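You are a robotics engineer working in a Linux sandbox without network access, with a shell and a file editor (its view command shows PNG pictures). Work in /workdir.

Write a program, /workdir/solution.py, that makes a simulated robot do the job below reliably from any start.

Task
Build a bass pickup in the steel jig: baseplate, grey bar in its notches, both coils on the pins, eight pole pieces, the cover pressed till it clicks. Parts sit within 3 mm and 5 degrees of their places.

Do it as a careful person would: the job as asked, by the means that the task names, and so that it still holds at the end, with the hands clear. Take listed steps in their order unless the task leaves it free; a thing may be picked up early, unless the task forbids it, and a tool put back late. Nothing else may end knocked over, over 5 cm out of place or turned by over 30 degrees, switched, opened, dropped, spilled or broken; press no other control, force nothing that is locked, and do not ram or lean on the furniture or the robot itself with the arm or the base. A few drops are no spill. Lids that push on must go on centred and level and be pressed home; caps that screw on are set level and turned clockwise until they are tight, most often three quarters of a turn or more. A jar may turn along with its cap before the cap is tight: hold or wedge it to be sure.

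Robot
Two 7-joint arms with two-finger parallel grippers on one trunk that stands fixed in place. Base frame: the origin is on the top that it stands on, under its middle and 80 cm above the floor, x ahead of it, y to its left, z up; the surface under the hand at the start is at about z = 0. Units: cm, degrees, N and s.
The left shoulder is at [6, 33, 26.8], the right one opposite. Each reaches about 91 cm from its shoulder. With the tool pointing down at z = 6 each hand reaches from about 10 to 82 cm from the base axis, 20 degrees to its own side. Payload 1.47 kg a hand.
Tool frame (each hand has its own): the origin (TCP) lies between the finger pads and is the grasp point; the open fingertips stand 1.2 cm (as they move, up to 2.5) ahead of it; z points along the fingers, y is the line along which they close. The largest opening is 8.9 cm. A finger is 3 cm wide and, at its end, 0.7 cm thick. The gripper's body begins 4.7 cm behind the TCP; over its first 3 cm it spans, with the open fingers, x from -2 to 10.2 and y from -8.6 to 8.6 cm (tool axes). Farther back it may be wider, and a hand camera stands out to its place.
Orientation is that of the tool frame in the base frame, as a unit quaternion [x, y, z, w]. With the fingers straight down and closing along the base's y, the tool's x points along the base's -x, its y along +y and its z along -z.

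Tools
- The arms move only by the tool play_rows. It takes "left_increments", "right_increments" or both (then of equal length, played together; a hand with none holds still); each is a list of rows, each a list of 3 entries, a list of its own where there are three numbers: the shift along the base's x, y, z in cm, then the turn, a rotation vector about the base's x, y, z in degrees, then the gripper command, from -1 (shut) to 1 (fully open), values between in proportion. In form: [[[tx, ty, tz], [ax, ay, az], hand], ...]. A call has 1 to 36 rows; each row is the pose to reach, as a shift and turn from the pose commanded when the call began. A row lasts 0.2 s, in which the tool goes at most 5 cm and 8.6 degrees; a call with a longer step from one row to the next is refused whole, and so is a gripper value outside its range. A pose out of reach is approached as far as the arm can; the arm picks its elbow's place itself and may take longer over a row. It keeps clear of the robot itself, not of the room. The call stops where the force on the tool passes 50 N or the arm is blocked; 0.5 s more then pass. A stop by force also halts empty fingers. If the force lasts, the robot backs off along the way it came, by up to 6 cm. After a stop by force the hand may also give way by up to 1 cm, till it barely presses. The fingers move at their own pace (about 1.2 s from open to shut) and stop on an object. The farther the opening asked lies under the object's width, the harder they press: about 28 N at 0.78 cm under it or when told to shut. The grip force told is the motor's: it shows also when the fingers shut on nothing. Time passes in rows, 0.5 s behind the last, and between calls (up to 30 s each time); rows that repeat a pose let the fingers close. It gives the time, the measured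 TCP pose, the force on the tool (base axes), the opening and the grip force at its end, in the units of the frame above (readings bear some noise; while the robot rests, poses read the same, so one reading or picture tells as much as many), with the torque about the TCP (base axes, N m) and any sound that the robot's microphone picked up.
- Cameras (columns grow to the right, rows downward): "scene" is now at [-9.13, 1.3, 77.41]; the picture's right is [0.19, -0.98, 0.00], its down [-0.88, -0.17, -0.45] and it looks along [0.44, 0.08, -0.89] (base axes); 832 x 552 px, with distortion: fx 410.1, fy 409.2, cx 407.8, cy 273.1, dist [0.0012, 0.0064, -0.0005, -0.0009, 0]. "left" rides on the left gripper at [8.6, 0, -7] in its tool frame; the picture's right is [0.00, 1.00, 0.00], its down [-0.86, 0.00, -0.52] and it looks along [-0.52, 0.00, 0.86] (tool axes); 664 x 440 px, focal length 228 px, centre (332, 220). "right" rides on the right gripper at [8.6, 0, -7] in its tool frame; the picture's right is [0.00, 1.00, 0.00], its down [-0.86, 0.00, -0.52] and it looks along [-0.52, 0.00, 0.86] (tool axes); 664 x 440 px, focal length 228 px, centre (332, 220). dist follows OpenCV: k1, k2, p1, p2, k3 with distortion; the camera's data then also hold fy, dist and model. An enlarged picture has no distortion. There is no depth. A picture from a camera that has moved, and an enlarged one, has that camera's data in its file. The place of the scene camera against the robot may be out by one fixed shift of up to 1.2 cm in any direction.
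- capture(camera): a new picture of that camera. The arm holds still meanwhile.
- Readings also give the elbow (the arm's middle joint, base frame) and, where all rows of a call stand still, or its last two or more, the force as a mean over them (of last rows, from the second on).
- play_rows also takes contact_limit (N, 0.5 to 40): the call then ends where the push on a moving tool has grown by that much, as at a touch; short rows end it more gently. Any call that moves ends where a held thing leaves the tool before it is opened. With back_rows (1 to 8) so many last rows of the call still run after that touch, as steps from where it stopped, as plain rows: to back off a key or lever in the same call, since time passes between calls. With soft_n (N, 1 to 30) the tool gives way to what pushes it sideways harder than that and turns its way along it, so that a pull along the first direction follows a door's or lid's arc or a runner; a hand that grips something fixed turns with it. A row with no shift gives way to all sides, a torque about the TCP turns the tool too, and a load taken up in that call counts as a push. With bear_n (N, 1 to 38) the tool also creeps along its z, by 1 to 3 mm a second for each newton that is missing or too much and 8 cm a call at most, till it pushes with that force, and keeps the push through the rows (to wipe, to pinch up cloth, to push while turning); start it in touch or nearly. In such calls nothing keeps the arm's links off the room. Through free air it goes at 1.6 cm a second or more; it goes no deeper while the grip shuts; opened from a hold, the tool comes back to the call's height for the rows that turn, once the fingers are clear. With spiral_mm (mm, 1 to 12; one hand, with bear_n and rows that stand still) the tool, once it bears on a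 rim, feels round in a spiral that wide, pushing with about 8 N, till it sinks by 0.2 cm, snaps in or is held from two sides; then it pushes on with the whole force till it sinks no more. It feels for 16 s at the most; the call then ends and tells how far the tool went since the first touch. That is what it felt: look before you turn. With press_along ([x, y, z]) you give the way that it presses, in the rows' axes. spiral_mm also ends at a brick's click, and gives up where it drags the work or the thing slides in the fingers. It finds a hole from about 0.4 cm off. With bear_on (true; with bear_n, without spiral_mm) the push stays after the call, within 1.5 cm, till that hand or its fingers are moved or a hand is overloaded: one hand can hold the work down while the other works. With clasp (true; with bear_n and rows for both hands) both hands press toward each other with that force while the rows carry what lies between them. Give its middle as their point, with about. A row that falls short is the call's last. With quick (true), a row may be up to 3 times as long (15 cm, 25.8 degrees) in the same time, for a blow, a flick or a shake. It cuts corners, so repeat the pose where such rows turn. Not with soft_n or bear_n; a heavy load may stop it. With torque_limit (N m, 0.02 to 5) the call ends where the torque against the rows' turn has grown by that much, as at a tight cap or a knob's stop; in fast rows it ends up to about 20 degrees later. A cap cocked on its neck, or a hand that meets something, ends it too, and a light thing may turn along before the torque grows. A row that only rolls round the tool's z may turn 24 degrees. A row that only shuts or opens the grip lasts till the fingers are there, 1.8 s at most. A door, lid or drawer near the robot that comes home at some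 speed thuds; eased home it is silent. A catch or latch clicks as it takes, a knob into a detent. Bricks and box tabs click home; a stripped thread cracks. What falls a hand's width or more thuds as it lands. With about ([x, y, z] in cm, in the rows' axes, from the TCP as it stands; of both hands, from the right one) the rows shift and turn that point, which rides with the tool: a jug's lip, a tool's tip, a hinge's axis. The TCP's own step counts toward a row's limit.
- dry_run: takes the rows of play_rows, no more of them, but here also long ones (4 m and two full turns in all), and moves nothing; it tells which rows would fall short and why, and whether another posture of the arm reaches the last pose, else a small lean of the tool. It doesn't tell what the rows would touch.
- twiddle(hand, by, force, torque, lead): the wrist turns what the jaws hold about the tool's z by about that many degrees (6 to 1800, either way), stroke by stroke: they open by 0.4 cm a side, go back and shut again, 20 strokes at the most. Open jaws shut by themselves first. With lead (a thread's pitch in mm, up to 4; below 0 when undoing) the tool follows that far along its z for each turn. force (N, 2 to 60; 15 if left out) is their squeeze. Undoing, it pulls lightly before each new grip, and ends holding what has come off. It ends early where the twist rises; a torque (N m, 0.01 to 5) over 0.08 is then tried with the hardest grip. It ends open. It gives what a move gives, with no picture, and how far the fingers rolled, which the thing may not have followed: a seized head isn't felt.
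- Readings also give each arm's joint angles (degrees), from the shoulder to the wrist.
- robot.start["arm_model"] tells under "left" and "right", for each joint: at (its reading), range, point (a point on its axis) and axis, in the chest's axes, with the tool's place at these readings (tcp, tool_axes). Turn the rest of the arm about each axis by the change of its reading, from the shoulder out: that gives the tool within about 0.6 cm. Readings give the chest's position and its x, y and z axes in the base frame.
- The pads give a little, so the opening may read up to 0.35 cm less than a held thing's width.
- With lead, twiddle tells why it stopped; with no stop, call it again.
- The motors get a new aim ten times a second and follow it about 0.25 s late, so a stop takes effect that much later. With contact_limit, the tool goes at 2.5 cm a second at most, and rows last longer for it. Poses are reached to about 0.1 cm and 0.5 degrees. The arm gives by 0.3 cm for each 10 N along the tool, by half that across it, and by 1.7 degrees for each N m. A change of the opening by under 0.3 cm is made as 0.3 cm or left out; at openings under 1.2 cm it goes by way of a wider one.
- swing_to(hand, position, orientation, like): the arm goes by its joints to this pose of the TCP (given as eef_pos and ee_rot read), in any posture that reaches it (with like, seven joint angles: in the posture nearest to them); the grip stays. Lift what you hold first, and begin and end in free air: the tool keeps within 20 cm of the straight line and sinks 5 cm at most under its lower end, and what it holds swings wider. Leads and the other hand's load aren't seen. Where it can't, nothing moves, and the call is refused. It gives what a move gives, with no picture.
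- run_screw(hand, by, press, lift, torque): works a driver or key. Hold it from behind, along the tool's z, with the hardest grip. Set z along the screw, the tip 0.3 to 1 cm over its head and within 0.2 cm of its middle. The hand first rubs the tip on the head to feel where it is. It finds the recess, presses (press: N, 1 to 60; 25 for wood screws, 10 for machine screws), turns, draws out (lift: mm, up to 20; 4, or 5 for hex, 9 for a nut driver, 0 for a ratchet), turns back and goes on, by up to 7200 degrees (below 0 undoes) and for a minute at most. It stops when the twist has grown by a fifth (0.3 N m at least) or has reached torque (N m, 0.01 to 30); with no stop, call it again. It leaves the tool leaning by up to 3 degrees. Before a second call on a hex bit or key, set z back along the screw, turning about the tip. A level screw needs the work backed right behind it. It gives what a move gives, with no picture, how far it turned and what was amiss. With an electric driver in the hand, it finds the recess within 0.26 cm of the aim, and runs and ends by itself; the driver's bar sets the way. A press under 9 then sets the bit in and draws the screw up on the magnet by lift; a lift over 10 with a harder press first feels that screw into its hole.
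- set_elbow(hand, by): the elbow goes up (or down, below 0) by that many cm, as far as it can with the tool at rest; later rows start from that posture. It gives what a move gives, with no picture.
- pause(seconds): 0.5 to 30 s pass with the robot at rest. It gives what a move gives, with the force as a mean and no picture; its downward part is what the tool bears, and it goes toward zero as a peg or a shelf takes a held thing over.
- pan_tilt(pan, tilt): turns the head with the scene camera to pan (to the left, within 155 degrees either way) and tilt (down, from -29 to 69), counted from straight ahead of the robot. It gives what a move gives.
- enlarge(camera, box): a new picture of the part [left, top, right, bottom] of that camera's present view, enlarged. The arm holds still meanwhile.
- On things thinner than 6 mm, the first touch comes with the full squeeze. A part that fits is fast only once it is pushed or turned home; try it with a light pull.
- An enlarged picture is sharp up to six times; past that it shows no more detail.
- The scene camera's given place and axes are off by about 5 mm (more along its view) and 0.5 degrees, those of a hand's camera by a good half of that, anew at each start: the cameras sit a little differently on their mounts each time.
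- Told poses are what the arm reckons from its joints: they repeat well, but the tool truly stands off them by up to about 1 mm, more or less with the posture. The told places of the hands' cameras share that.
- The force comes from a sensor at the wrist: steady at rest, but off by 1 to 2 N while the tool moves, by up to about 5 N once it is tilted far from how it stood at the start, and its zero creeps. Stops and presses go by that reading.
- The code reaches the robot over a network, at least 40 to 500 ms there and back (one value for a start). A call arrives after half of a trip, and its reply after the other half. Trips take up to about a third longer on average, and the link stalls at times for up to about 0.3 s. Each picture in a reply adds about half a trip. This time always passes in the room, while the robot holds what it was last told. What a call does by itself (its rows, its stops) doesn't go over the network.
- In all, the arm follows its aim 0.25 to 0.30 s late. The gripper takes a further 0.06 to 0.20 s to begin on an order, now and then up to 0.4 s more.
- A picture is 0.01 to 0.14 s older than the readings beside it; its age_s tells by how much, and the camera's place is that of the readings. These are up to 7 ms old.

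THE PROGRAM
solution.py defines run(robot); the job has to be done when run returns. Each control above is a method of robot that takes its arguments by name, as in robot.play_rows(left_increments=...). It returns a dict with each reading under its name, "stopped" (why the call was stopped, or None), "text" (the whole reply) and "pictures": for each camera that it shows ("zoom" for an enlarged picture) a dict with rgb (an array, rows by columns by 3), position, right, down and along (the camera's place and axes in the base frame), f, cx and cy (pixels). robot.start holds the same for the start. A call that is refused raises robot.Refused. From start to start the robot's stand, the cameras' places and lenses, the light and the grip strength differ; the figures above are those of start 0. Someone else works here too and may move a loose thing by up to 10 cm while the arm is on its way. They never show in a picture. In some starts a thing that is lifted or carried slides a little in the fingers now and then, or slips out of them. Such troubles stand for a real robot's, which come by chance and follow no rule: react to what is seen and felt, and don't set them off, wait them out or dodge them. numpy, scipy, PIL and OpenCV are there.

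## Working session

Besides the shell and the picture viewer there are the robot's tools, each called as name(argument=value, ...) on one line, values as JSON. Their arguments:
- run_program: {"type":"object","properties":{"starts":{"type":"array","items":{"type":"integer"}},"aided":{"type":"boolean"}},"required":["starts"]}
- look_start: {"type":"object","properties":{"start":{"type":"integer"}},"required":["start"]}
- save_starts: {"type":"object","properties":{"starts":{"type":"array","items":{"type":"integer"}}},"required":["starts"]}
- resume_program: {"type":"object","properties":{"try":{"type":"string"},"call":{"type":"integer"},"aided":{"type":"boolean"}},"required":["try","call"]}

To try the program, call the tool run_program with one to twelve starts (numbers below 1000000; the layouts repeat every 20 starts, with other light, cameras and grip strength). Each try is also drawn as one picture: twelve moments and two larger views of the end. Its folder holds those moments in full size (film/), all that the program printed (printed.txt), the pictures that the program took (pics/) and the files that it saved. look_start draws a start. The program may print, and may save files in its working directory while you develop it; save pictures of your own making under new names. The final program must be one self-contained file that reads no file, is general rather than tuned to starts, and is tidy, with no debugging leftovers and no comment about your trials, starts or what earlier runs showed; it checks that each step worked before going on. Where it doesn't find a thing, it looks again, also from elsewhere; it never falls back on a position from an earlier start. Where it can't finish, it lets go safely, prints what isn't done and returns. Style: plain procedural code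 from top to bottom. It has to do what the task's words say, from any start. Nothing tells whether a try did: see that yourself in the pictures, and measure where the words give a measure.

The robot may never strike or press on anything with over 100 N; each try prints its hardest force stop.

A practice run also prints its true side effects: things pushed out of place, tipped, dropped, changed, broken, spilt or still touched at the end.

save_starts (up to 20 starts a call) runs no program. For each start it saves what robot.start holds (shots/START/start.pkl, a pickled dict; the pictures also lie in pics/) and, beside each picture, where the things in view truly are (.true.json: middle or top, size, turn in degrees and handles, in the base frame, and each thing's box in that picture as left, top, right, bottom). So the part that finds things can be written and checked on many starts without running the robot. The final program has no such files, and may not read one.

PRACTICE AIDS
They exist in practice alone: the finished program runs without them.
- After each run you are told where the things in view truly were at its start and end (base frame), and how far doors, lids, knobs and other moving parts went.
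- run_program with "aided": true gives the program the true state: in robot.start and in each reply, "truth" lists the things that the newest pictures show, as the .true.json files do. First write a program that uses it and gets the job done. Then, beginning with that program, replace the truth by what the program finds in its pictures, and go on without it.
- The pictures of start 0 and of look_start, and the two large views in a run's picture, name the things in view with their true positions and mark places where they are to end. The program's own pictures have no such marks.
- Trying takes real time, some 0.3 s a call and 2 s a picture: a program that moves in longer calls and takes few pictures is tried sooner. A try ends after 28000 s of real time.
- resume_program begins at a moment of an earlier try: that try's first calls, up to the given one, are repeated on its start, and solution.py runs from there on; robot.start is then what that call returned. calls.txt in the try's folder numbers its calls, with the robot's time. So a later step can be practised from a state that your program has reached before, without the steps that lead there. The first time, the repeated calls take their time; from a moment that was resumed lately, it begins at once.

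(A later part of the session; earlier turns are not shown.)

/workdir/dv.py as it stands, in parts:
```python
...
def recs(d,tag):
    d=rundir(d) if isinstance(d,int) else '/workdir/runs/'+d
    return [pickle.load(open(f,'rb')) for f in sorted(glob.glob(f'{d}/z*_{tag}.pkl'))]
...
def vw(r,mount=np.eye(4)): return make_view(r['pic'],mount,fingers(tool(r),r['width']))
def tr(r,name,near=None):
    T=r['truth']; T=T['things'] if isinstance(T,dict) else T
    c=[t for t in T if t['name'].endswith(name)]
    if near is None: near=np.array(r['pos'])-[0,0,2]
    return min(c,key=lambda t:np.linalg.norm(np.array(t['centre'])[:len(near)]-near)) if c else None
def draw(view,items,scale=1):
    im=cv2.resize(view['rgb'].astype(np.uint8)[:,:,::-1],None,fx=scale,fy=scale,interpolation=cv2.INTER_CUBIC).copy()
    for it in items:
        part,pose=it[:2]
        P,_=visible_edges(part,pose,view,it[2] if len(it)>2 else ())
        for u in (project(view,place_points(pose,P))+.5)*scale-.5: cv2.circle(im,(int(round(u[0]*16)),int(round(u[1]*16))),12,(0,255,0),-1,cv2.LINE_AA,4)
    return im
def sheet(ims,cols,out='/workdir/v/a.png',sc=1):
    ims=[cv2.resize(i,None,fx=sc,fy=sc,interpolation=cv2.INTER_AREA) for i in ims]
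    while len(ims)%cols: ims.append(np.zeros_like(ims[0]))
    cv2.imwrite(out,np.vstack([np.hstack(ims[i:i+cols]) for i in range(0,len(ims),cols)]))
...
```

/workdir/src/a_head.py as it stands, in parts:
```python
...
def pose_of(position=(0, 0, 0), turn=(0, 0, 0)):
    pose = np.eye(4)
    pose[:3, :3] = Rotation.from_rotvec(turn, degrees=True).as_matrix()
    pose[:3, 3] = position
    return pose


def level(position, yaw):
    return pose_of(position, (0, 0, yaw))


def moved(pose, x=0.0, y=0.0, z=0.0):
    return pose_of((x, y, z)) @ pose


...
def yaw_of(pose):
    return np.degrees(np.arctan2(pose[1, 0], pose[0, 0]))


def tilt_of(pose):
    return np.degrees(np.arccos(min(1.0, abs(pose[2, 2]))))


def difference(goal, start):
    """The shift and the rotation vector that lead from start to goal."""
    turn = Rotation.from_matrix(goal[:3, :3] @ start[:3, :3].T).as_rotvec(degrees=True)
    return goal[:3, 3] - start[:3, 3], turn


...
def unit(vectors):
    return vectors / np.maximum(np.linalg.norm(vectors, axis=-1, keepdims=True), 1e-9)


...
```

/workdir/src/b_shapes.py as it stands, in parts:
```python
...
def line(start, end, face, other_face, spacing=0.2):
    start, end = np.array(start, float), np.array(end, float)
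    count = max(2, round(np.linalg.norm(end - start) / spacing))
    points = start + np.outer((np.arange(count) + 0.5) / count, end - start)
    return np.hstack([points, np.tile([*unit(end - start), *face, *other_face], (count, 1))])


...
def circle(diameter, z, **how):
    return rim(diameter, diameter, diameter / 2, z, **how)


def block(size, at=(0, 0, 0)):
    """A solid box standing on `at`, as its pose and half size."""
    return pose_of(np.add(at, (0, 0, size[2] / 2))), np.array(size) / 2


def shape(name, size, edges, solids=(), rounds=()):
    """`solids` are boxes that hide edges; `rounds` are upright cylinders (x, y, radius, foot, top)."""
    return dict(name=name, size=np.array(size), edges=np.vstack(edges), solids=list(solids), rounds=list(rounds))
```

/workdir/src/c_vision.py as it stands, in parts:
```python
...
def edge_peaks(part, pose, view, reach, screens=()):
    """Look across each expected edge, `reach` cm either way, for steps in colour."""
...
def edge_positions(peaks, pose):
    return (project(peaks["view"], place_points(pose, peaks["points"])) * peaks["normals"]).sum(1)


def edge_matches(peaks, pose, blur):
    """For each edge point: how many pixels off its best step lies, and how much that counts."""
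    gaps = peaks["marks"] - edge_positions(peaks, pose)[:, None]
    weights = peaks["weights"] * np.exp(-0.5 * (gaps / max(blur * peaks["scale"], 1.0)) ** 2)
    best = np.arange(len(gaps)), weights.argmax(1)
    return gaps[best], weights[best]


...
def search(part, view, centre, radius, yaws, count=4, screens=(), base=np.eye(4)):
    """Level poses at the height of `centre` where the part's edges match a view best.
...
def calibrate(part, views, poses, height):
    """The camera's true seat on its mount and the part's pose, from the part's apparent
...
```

```bash
cd /workdir && cat > ba.py <<'E'
from dv import *
from scipy.spatial import cKDTree
def wall(e):
    e=e.copy(); e[:,6:9]=0; return e
def coil(p):
    L,W,H=p['L'],p['W'],p['H']
    E=[rim(L,W,W/2,H),wall(rim(L,W,W/2,H-p['F'],-1)),rim(L,W,W/2,0,-1),rim(L,W,W/2,p['F0'])]
    E+=[circle(p['D'],H,at=(x*p['s'],0),hole=True) for x in (-1.5,-.5,.5,1.5)]+[circle(p['d'],H,at=(x*p['a'],0),hole=True) for x in(-1,1)]
    E[3]=wall(E[3])
    return shape('coil',(L,W,H),E)
def cover(p):
    L,W,H=p['L'],p['W'],p['H']
    E=[rim(L,W,p['r'],H),rim(L,W,p['r'],0,-1)]
    E+=[circle(p['D'],H,at=(x*p['s'],y*p['t']),hole=True) for x in (-1.5,-.5,.5,1.5) for y in(-1,1)]
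    return shape('cover',(L,W,H),E)
def jig(p):
    return shape('jig',(14,8.4,2.2),[rim(p['L'],p['W'],0,p['H']),rim(p['l'],p['w'],.05,p['h'],hole=True),wall(rim(p['l2'],p['w2'],0,p['h2'],hole=True))])
def plate(p):
    E=[rim(p['L'],p['W'],0,p['T']),rim(p['L'],p['W'],0,0,-1)]; S=[]
    a,b,w,n,c=p['a'],p['b'],p['w'],p['n'],p['c']
    for s in(-1,1):
        O=[(a,-w),(b,-w),(b,w),(a,w),(a,n),(c,n),(c,-n),(a,-n),(a,-w)]
        for u,v in zip(O,O[1:]):
            u,v=s*np.array(u),s*np.array(v); out=(*(unit(v-u)[::-1]*(1,-1)),0)
            E+=[line((*u,p['B']),(*v,p['B']),(0,0,1),out),line((*u,p['T']),(*v,p['T']),(0,0,0),out)]
        for t in(-1,1):
            E.append(circle(p['d'],p['P'],at=(s*p['x'],t*p['y'])))
            S.append(block((b-a-.04,w-n-.04,p['B']-.02),(s*(a+b)/2,t*(w+n)/2,0)))
        S.append(block((b-c-.04,2*n+.1,p['B']-.02),(s*(b+c)/2,0,0)))
    return shape('plate',(10.2,5.6,1.8),E,S)
def pole(p):
    return shape('pole',(1,1,2.2),[circle(p['d'],p['H'],spacing=.08),circle(p['D'],p['H']-p['c'],spacing=.08)],[block((.6,.6,p['H']-.01))])
M=dict(coil=(coil,dict(L=9.6,W=2.4,H=1.27,F=.15,F0=.15,D=1.03,d=.44,s=1.9,a=4.3)),cover=(cover,dict(L=10.2,W=5.6,H=2.2,r=.41,D=1.1,s=1.9,t=1.25)),
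 calib=(jig,dict(L=13.96,W=8.36,H=2.19,l=10.4,w=5.8,h=2.19,l2=10.35,w2=5.75,h2=1.85)),
 plate=(plate,dict(L=10.18,W=5.58,T=.3,a=3.78,b=4.96,w=2.5,n=.68,c=4.28,B=.88,d=.26,P=1.8,x=4.3,y=1.25)),pole=(pole,dict(d=.77,D=.95,H=2.2,c=.09)))
NM=dict(calib='jig',coil='coil',cover='cover',plate='plate',pole='piece')
if __name__=='__main__':
  S=['016_start21','016_start24','016_start25']; O=[]; mount={}
  for s in S:
    J=jig(M['calib'][1]); V=[];Ps=[]
    for r in recs(s,'calib'):
        v=vw(r); t=tr(r,'jig'); g=level((*t['centre'][:2],1.6),90)
        p,sup=max([fit(J,p,[v],(.3,.3,.4,.7,.7,1),.3) for p in search(J,v,g[:3,3],1.2,[90],3)],key=lambda a:a[1]); V.append(v); Ps.append(p)
    mount[s],_=calibrate(J,V,Ps,1.6); print(s,mount[s][:3,3],difference(mount[s],np.eye(4))[1])
    for k in M:
        R=recs(s,k); t=tr(R[0],NM[k]); V=[vw(r,mount[s]) for r in R]
        p,sup=fit(M[k][0](M[k][1]),level((*t['centre'][:2],1.6),t['yaw']),V,(.3,.3,.001,.001,.001,1),.25)
        O.append(dict(s=s,k=k,V=V,p=p,off=np.zeros((len(V),3)),rot=np.zeros((len(V),3))))
  idx={}
  def ix(*k): return idx.setdefault(k,len(idx))
  P0={k:dict(M[k][1]) for k in M}
  for it in range(5):
    A=np.zeros((900,900)); b=np.zeros(900); stat={}
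    for oi,o in enumerate(O):
        build,par=M[o['k']]; part=build(par); tree=cKDTree(part['edges'][:,:3]); keys=list(par)
        D=[(build({**par,k:par[k]+1e-6})['edges'][:,:3]-part['edges'][:,:3])/1e-6 for k in keys]
        for vi,v in enumerate(o['V']):
            def cam(m=np.zeros(6),d=np.zeros(3)): return {**v,'camera':moved(v['told'],*(o['off'][vi]+d))@mount[o['s']]@pose_of(m[:3],m[3:])}
            pk=edge_peaks(part,o['p'],cam(),.1); g,w=edge_matches(pk,o['p'],.05 if it<2 else .025); now=edge_positions(pk,o['p']); _,j=tree.query(pk['points'])
            stat.setdefault(o['k'],[]).append((w.mean(),np.sqrt((w*g*g).sum()/w.sum())/pk['scale']))
            J=[];I=[]
            for n,d in enumerate(1e-3*np.eye(6)):
                J.append(edge_positions({**pk,'view':cam(d)},o['p'])-now); I.append(ix('m',o['s'],n))
                if n<3: J.append(edge_positions({**pk,'view':cam(d=d[:3])},o['p'])-now); I.append(ix('v',oi,vi,n))
                J.append(edge_positions(pk,o['p']@pose_of(d[:3],d[3:]))-now); I.append(ix('o',oi,n))
            for k,d in zip(keys,D): J.append(edge_positions({**pk,'points':pk['points']+1e-3*d[j]},o['p'])-now); I.append(ix('p',o['k'],k))
            J=np.array(J)/1e-3; A[np.ix_(I,I)]+=(J*w)@J.T/2; b[I]+=J@(w*g)/2
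    for k,i in idx.items():
        if k[0]=='v': sg=.015; cur=O[k[1]]['off'][k[2],k[3]]
        elif k[0]=='p': sg=.05; cur=M[k[1]][1][k[2]]-P0[k[1]][k[2]]; sg=.002 if k[1:]==('calib','H') else sg
        elif k[0]=='o': sg=[1,1,.02,.05,.05,1 if O[k[1]]['k']!='pole' else .01][k[2]]; cur=[0,0,O[k[1]]['p'][2,3]-1.6,0,0,0][k[2]]; sg=.001 if k[2]==2 and O[k[1]]['k']=='calib' else sg
        else: sg=1; cur=0
        A[i,i]+=1/sg**2; b[i]-=cur/sg**2
    n=len(idx); x=np.linalg.solve(A[:n,:n],b[:n])
    for s in S: d=x[[idx['m',s,n] for n in range(6)]]; mount[s]=mount[s]@pose_of(d[:3],d[3:])
    for oi,o in enumerate(O):
        d=x[[idx['o',oi,n] for n in range(6)]]; o['p']=o['p']@pose_of(d[:3],d[3:])
        o['off']+=[[x[idx['v',oi,vi,n]] for n in range(3)] for vi in range(len(o['V']))]
    for k in M:
        for kk in M[k][1]: M[k][1][kk]+=x[idx['p',k,kk]]
  for s in S: print(s,mount[s][:3,3],difference(mount[s],np.eye(4))[1])
  for k in M: print(k,{a:round(float(c),3) for a,c in M[k][1].items()},np.mean(stat[k],0))
  for o in O: print(o['s'][-2:],o['k'],o['p'][:3,3],round(yaw_of(o['p']),2),round(tilt_of(o['p']),2),o['off'].std(0))
  pickle.dump((mount,{k:M[k][1] for k in M}),open('v/ba.pkl','wb'))
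  ims=[]
  for o in O[:5]:
    if o['k'] in('plate','pole','coil'):
      for vi in (0,2): v=o['V'][vi]; ims.append(draw({**v,'camera':moved(v['told'],*o['off'][vi])@mount[o['s']]},[(M[o['k']][0](M[o['k']][1]),o['p'])]))
  sheet(ims,2)
E
time python3 ba.py
```

```text
016_start21 [-0.039  0.098 -0.212] [ 0.131 -0.091  0.047]
016_start24 [-0.012 -0.103 -0.191] [-0.302 -0.108  0.281]
016_start25 [-0.27   0.026 -0.162] [0.035 0.079 0.488]Traceback (most recent call last):
  File "/workdir/ba.py", line 56, in <module>
    D=[(build({**par,k:par[k]+1e-6})['edges'][:,:3]-part['edges'][:,:3])/1e-6 for k in keys]
        ~~~~~~~~~~~~~~~~~~~~~~~~~~~~~~~~~~~~~~~~~~~^~~~~~~~~~~~~~~~~~~~
ValueError: operands could not be broadcast together with shapes (560,3) (558,3) 

real	0m28.924s
user	0m26.620s
sys	0m5.382s
```

View /workdir/v/a.png

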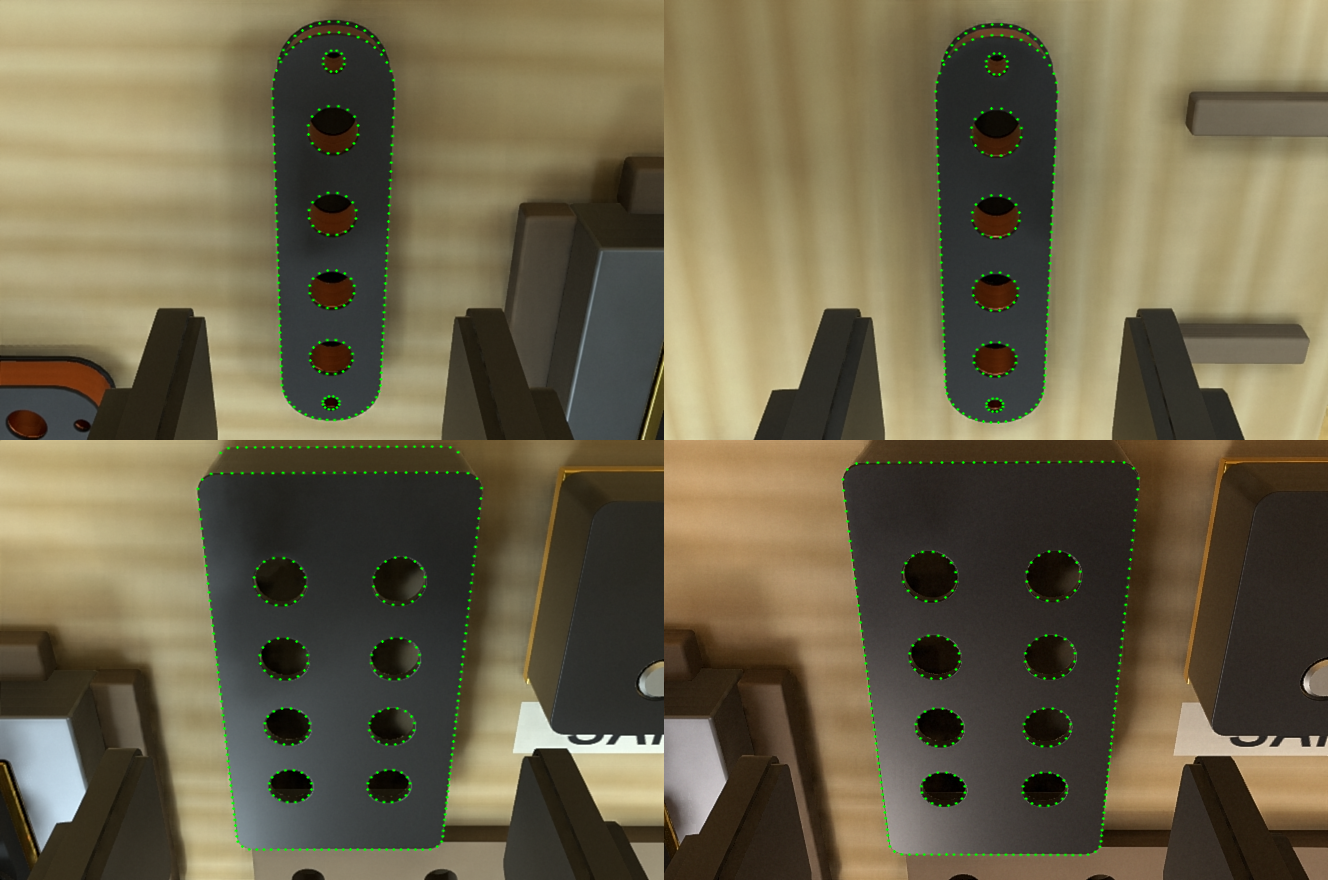

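```bash
cd /workdir && sed -i 's/count = max(2, round(np.linalg.norm(end - start) \/ spacing))/count = max(2, int(np.linalg.norm(end - start) \/ spacing + 0.57))/' src/b_shapes.py && time python3 ba.py && python3 -c "
import cv2; a=cv2.imread('/workdir/v/a.png'); cv2.imwrite('/workdir/v/b.png',a[440:])"
```

```text
016_start21 [-0.037  0.099 -0.208] [ 0.136 -0.105  0.049]
016_start24 [-0.013 -0.103 -0.191] [-0.302 -0.105  0.277]
016_start25 [-0.27   0.026 -0.162] [0.035 0.079 0.487]
016_start21 [-0.098  0.083 -0.16 ] [ 0.141  0.116 -0.055]
016_start24 [ 0.031 -0.042 -0.152] [-0.062 -0.209  0.303]
016_start25 [-0.235  0.051 -0.131] [0.144 0.004 0.448]
coil {'L': 9.677, 'W': 2.421, 'H': 1.218, 'F': 0.063, 'F0': 0.009, 'D': 1.015, 'd': 0.414, 's': 1.909, 'a': 4.264} [0.756 0.013]
cover {'L': 10.249, 'W': 5.564, 'H': 2.167, 'r': 0.408, 'D': 1.102, 's': 1.901, 't': 1.253} [0.74  0.013]
calib {'L': 13.938, 'W': 8.346, 'H': 2.188, 'l': 10.371, 'w': 5.804, 'h': 2.158, 'l2': 10.19, 'w2': 5.599, 'h2': 1.93} [0.697 0.018]
plate {'L': 10.178, 'W': 5.567, 'T': 0.414, 'a': 3.73, 'b': 4.916, 'w': 2.458, 'n': 0.669, 'c': 4.285, 'B': 0.968, 'd': 0.234, 'P': 1.808, 'x': 4.287, 'y': 1.256} [0.555 0.017]
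pole {'d': 0.789, 'D': 0.929, 'H': 2.223, 'c': 0.116} [0.815 0.008]
21 coil [31.695 15.965  1.651] -0.16 0.13 [0.021 0.009 0.009]
21 cover [ 32.949 -10.064   1.612] -0.19 0.06 [0.016 0.016 0.012]
21 calib [28.183  3.448  1.6  ] -90.13 0.08 [0.019 0.016 0.017]
21 plate [34.681 26.484  1.579] -90.11 0.22 [0.033 0.014 0.012]
21 pole [ 24.864 -13.228   1.617] -90.0 0.01 [0.01  0.016 0.006]
24 coil [31.674 20.979  1.665] -0.3 0.19 [0.015 0.008 0.008]
24 cover [32.962 -5.006  1.633] -0.3 0.18 [0.007 0.021 0.016]
24 calib [28.138  8.472  1.6  ] -90.23 0.04 [0.019 0.02  0.013]
24 plate [34.659 31.479  1.58 ] -90.36 0.27 [0.009 0.007 0.02 ]
24 pole [24.846 -8.204  1.606] -90.0 0.01 [0.01  0.005 0.004]
25 coil [31.651 16.056  1.653] -0.04 0.14 [0.025 0.022 0.017]
25 cover [32.954 -9.96   1.603] -0.07 0.13 [0.006 0.006 0.02 ]
25 calib [28.167  3.526  1.6  ] -90.0 0.24 [0.021 0.023 0.019]
25 plate [34.63  26.541  1.568] -90.1 0.11 [0.028 0.014 0.02 ]
25 pole [ 24.862 -13.14    1.581] -90.0 0.01 [0.016 0.012 0.01 ]
real	0m38.089s
user	0m35.415s
sys	0m5.654s
```

```bash
cd /workdir && ls && ls src v runs && cat src/a_head.py src/b_shapes.py src/c_vision.py
```

```text
aided1.py
aided2.py
ba.py
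dims.py
dv.py
kin.py
lib0.py
lib1.py
lib2.py
mont.py
pics
pm.py
pm2.py
runs
shots
solution.py
src
start0
t1.py
t2.py
tl.py
v
runs:
002_start0
003_start0
004_start0
005_start0
006_start0
007_start0
008_start0
008_start1
008_start2
008_start3
009_start1
009_start2
010_start2
011_start1
012_start1
013_start1
014_start1
014_start2
014_start3
015_start10
015_start11
015_start12
015_start13
015_start14
015_start15
015_start4
015_start5
015_start6
015_start7
015_start8
015_start9
016_start21
016_start24
016_start25

src:
a_head.py
b_shapes.py
c_vision.py

v:
a.png
b.png
ba.pkl
cal.pkl
m0.png
m1.png
m2.png
m3.png
"""Build a bass pickup in the steel jig, with the left arm and its hand camera.

Lengths are cm and angles degrees. A pose is a 4x4 matrix. A part's own frame has
its origin in the middle of its underside, x along its length and z up.
"""
import cv2
import numpy as np
from scipy.optimize import least_squares
from scipy.spatial.transform import Rotation


# ---------------------------------------------------------------- poses

def pose_of(position=(0, 0, 0), turn=(0, 0, 0)):
    pose = np.eye(4)
    pose[:3, :3] = Rotation.from_rotvec(turn, degrees=True).as_matrix()
    pose[:3, 3] = position
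    return pose


def level(position, yaw):
    return pose_of(position, (0, 0, yaw))


def moved(pose, x=0.0, y=0.0, z=0.0):
    return pose_of((x, y, z)) @ pose


def at_height(pose, z):
    return moved(pose, z=z - pose[2, 3])


def place_points(pose, points):
    return np.asarray(points, float) @ pose[:3, :3].T + pose[:3, 3]


def yaw_of(pose):
    return np.degrees(np.arctan2(pose[1, 0], pose[0, 0]))


def tilt_of(pose):
    return np.degrees(np.arccos(min(1.0, abs(pose[2, 2]))))


def difference(goal, start):
    """The shift and the rotation vector that lead from start to goal."""
    turn = Rotation.from_matrix(goal[:3, :3] @ start[:3, :3].T).as_rotvec(degrees=True)
    return goal[:3, 3] - start[:3, 3], turn


def apart(a, b):
    return np.linalg.norm(a[:2, 3] - b[:2, 3])


def unit(vectors):
    return vectors / np.maximum(np.linalg.norm(vectors, axis=-1, keepdims=True), 1e-9)


inverse = np.linalg.inv


# ---------------------------------------------------------------- what the parts look like
# An edge is a row of: point, direction, and the normals of the two faces that meet in it.

def line(start, end, face, other_face, spacing=0.2):
    start, end = np.array(start, float), np.array(end, float)
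    count = max(2, int(np.linalg.norm(end - start) / spacing + 0.57))
    points = start + np.outer((np.arange(count) + 0.5) / count, end - start)
    return np.hstack([points, np.tile([*unit(end - start), *face, *other_face], (count, 1))])


def rim(length, width, radius, z, up=1, at=(0, 0), hole=False, spacing=0.2):
    """The edge round a level face shaped as a rounded rectangle, or round a hole in one."""
    a, b = length / 2 - radius, width / 2 - radius
    flat, rows = (0, 0, up), []
    corners = [(a, b), (-a, b), (-a, -b), (a, -b), (a, b)]
    for k in range(4):
        if radius > 0:
            count = max(3, round(radius * np.pi / 2 / spacing))
            for angle in (k + (np.arange(count) + 0.5) / count) * np.pi / 2:
                c, s = np.cos(angle), np.sin(angle)
                rows.append([corners[k][0] + radius * c, corners[k][1] + radius * s, z, -s, c, 0, *flat, c, s, 0])
        if corners[k] != corners[k + 1]:
            out = np.round([np.cos((k + 1) * np.pi / 2), np.sin((k + 1) * np.pi / 2), 0])
            rows.extend(line((*corners[k], z) + radius * out, (*corners[k + 1], z) + radius * out, flat, out, spacing))
    rows = np.array(rows)
    rows[:, :2] += at
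    rows[:, 9:] *= -1 if hole else 1
    return rows


def circle(diameter, z, **how):
    return rim(diameter, diameter, diameter / 2, z, **how)


def block(size, at=(0, 0, 0)):
    """A solid box standing on `at`, as its pose and half size."""
    return pose_of(np.add(at, (0, 0, size[2] / 2))), np.array(size) / 2


def shape(name, size, edges, solids=(), rounds=()):
    """`solids` are boxes that hide edges; `rounds` are upright cylinders (x, y, radius, foot, top)."""
    return dict(name=name, size=np.array(size), edges=np.vstack(edges), solids=list(solids), rounds=list(rounds))


# ---------------------------------------------------------------- pictures

def make_view(picture, mount=np.eye(4), screens=()):
    """A picture with its camera's pose, its colour gradients and the boxes that block its sight."""
    camera = pose_of(picture["position"])
    axes = np.array([picture[k] for k in ("right", "down", "along")], float).T
    camera[:3, :3] = Rotation.from_matrix(axes).as_matrix()
    rgb = np.asarray(picture["rgb"], np.float32)
    smooth = cv2.GaussianBlur(20 * np.sqrt(rgb + 8), (0, 0), 0.9)
    slope = [cv2.Scharr(smooth, -1, *d, scale=1 / 32) for d in ((1, 0), (0, 1))]
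    grain = np.percentile(np.linalg.norm(slope[0][::3, ::3], axis=-1), 30)
    return dict(rgb=rgb, slope=slope, faint=1.5 + 3 * grain, told=camera, camera=camera @ mount, f=picture["f"],
                centre=np.array([picture["cx"], picture["cy"]]) - 0.5, screens=list(screens))


def project(view, points):
    local = place_points(inverse(view["camera"]), points)
    return view["centre"] + view["f"] * local[..., :2] / np.maximum(local[..., 2:], 1e-3)


def sample(image, pixels):
    pixels = np.clip(pixels, -1e4, 1e4).astype(np.float32)
    if pixels.ndim == 2:
        return sample(image, pixels[None])[0]
    return cv2.remap(image, pixels, None, cv2.INTER_LINEAR)


def in_sight(view, points, screens=()):
    """Which points lie in the picture with no box between them and the camera."""
    pixels, eye = project(view, points), view["camera"][:3, 3]
    seen = np.all((pixels > 3) & (pixels < np.array(view["rgb"].shape[1::-1]) - 4), axis=-1)
    for pose, half in [*view["screens"], *screens]:
        back = inverse(pose)
        start = place_points(back, points)
        ray = place_points(back, eye) - start
        ray[np.abs(ray) < 1e-9] = 1e-9
        low, high = (-half - start) / ray, (half - start) / ray
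        enter, leave = np.minimum(low, high).max(-1), np.maximum(low, high).min(-1)
        seen &= ~(leave - np.maximum(enter, 0) > 0.004) | (enter > 1)
    return seen


def solids_of(part, pose):
    return [(pose @ place, half) for place, half in part["solids"]]


def visible_edges(part, pose, view, screens=()):
    """The edge points of a part that a view shows, in the part's frame, and their directions."""
    eye = place_points(inverse(pose), view["camera"][:3, 3])
    rows = [part["edges"]]
    for x, y, radius, foot, top in part["rounds"]:
        toward = eye[:2] - (x, y)
        spread = np.arccos(min(1.0, radius / np.linalg.norm(toward)))
        for angle in np.arctan2(toward[1], toward[0]) + np.array([-spread, spread]):
            side = (x + radius * np.cos(angle), y + radius * np.sin(angle))
            rows.append(line((*side, foot), (*side, top), unit(eye - (x, y, top)), (0, 0, 0), 0.12))
    rows = np.vstack(rows)
    sight = unit(eye - rows[:, :3])
    rows = rows[np.maximum((sight * rows[:, 6:9]).sum(1), (sight * rows[:, 9:]).sum(1)) > 0.03]
    rows = rows[in_sight(view, place_points(pose, rows[:, :3]), [*solids_of(part, pose), *screens])]
    return rows[:, :3], rows[:, 3:6]


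def edge_peaks(part, pose, view, reach, screens=()):
    """Look across each expected edge, `reach` cm either way, for steps in colour."""
    points, directions = visible_edges(part, pose, view, screens)
    if len(points) < 6:
        return None
    pixels = project(view, place_points(pose, points))
    along = unit(project(view, place_points(pose, points + 0.01 * directions)) - pixels)
    normals = along[:, ::-1] * (1, -1)
    scale = view["f"] / np.linalg.norm(pose[:3, 3] - view["camera"][:3, 3])
    steps = np.arange(-np.ceil(reach * scale) - 3, np.ceil(reach * scale) + 4)
    spots = pixels[:, None] + steps[:, None] * normals[:, None]
    right, down = (sum(sample(image, spots + k * along[:, None]) for k in (-1.5, 0, 1.5)) / 3 for image in view["slope"])
    across, beside = (np.linalg.norm(right * v[:, 0, None, None] + down * v[:, 1, None, None], axis=-1)
                      for v in (normals, along))
    before, here, after = across[:, :-2], across[:, 1:-1], across[:, 2:]
    peak = (here > before) & (here >= after)
    clear = np.maximum(here - 1.5 * beside[:, 1:-1], 0)
    offsets = steps[1:-1] + 0.5 * (before - after) / np.where(peak, before - 2 * here + after, -1e9)
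    return dict(points=points, normals=normals, view=view, scale=scale, weights=peak * clear / (clear + view["faint"]),
                marks=(pixels * normals).sum(1)[:, None] + offsets)


def edge_positions(peaks, pose):
    return (project(peaks["view"], place_points(pose, peaks["points"])) * peaks["normals"]).sum(1)


def edge_matches(peaks, pose, blur):
    """For each edge point: how many pixels off its best step lies, and how much that counts."""
    gaps = peaks["marks"] - edge_positions(peaks, pose)[:, None]
    weights = peaks["weights"] * np.exp(-0.5 * (gaps / max(blur * peaks["scale"], 1.0)) ** 2)
    best = np.arange(len(gaps)), weights.argmax(1)
    return gaps[best], weights[best]


def fit(part, guess, views, slack, reach=0.15, screens=()):
    """Pull a pose onto the edges in the views. `slack` is how far it may be off along and about
    its own axes. Returns the pose and the share of the expected edges that is there."""
    def posed(change):
        return guess @ pose_of(change[:3], change[3:])

    change = np.zeros(6)
    for share in (1, 0.5, 0.2):
        found = [edge_peaks(part, posed(change), view, reach * share * 1.5, screens) for view in views]
        found = [peaks for peaks in found if peaks]
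        if not found:
            return guess, 0.0
        for blur in reach * share * np.array([0.7, 0.6, 0.5, 0.4, 0.3]):
            matrix, vector = np.diag(1 / np.square(slack)), -change / np.square(slack)
            for peaks in found:
                gaps, weights = edge_matches(peaks, posed(change), blur)
                now = edge_positions(peaks, posed(change))
                slopes = np.array([edge_positions(peaks, posed(change + d)) - now for d in 1e-3 * np.eye(6)]) / 1e-3
                weights = weights / (1 + (blur * peaks["scale"]) ** 2) / 4
                matrix += (slopes * weights) @ slopes.T
                vector += slopes @ (weights * gaps)
            change += np.linalg.solve(matrix, vector)
    support = np.concatenate([edge_matches(peaks, posed(change), 0.025)[1] for peaks in found])
    return posed(change), np.minimum(support / 0.5, 1).mean()


def search(part, view, centre, radius, yaws, count=4, screens=(), base=np.eye(4)):
    """Level poses at the height of `centre` where the part's edges match a view best.
    Each of the part's levels is matched in the picture as drawn flat at that level."""
    eye = view["camera"][:3, 3]
    cell = np.clip(np.linalg.norm(eye - centre) / view["f"], min(0.08, part["size"][0] / 25), 0.2)
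    cell = max(cell, radius / 150)
    edges = part["edges"][np.abs(part["edges"][:, 5]) < 0.5]
    edges = edges[np.linspace(0, len(edges) - 1, min(len(edges), 130)).astype(int)]
    inner, margin = int(radius / cell) + 1, int(np.linalg.norm(edges[:, :2], axis=1).max() / cell) + 2
    ticks = cell * np.arange(-inner - margin, inner + margin + 1)
    ground = np.stack([*np.meshgrid(centre[0] + ticks, centre[1] + ticks), np.full((len(ticks),) * 2, centre[2])], -1)
    shrink = max(0.5, 0.4 * cell * view["f"] / np.linalg.norm(eye - centre))
    image = cv2.GaussianBlur(20 * np.sqrt(view["rgb"] + 8), (0, 0), shrink)
    bins = np.radians(np.arange(12) * 15)
    answers = {}
    for z in np.unique(edges[:, 2]):
        points = ground + (0, 0, z)
        flat = sample(image, project(view, points))
        right, ahead = (cv2.Scharr(flat, -1, *d, scale=1 / 32) for d in ((1, 0), (0, 1)))
        xx, xy, yy = (right * right).sum(-1), (right * ahead).sum(-1), (ahead * ahead).sum(-1)
        strength, direction = np.sqrt(xx + yy), 0.5 * np.arctan2(2 * xy, xx - yy)
        strength = strength / (strength + 3 * view["faint"])
        seen = in_sight(view, points[::3, ::3], screens).astype(np.uint8)
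        seen = cv2.resize(seen, strength.shape, interpolation=cv2.INTER_NEAREST) > 0
        answers[z] = [np.where(seen, cv2.GaussianBlur(cv2.dilate(strength * np.cos(direction - np.float32(b)) ** 8,
                                                                 np.ones((2, 2))), (3, 3), 0), 0.15) for b in bins]
    best, best_yaw = np.zeros((2, 2 * inner + 1, 2 * inner + 1), np.float32)
    for yaw in yaws:
        pose = level(centre, yaw)
        sight = unit(place_points(inverse(pose), eye) - edges[:, :3])
        facing = edges[np.maximum((sight * edges[:, 6:9]).sum(1), (sight * edges[:, 9:]).sum(1)) > 0]
        cells = np.round(facing[:, :2] @ pose[:2, :2].T / cell).astype(int) + margin
        kinds = np.round((np.degrees(np.arctan2(facing[:, 4], facing[:, 3])) + yaw + 90) / 15).astype(int) % 12
        score = np.zeros_like(best)
        for (i, j), kind, z in zip(cells, kinds, facing[:, 2]):
            score += answers[z][kind][j:j + len(best), i:i + len(best)]
        score /= len(facing)
        best_yaw[score > best] = yaw
        best = np.maximum(best, score)
    poses = []
    for _ in range(count):
        j, i = np.unravel_index(best.argmax(), best.shape)
        poses.append(level(np.add(centre, ((i - inner - 0.5) * cell, (j - inner - 0.5) * cell, 0)), best_yaw[j, i]))
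        cv2.circle(best, (int(i), int(j)), int(min(radius / 3, 0.8) / cell) + 1, 0, -1)
    return poses


def calibrate(part, views, poses, height):
    """The camera's true seat on its mount and the part's pose, from the part's apparent
    pose in views from several sides and the height at which it is known to stand."""
    def unpack(values):
        return pose_of(values[:3], values[3:6]), poses[0] @ pose_of(values[6:9], values[9:])

    def errors(values):
        mount, pose = unpack(values)
        terms = [values[:3] / 0.3, values[3:6] / 0.4, values[9:11] / 0.1, [(pose[2, 3] - height) / 0.002]]
        for view, (peaks, marks, weights) in zip(views, matched):
            view["camera"] = view["told"] @ mount
            terms.append(weights * (edge_positions(peaks, pose) - marks))
        return np.concatenate(terms)

    values = np.zeros(12)
    for blur in (0.03, 0.05, 0.025):
        matched = []
        for view, pose in zip(views, poses if not values.any() else [unpack(values)[1]] * len(views)):
            peaks = edge_peaks(part, pose, view, 0.1)
            gaps, weights = edge_matches(peaks, pose, blur)
            matched.append((peaks, edge_positions(peaks, pose) + gaps, np.sqrt(weights) / 3))
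        values = least_squares(errors, values, loss="soft_l1", f_scale=0.5, x_scale="jac").x
        errors(values)
    return unpack(values)
```

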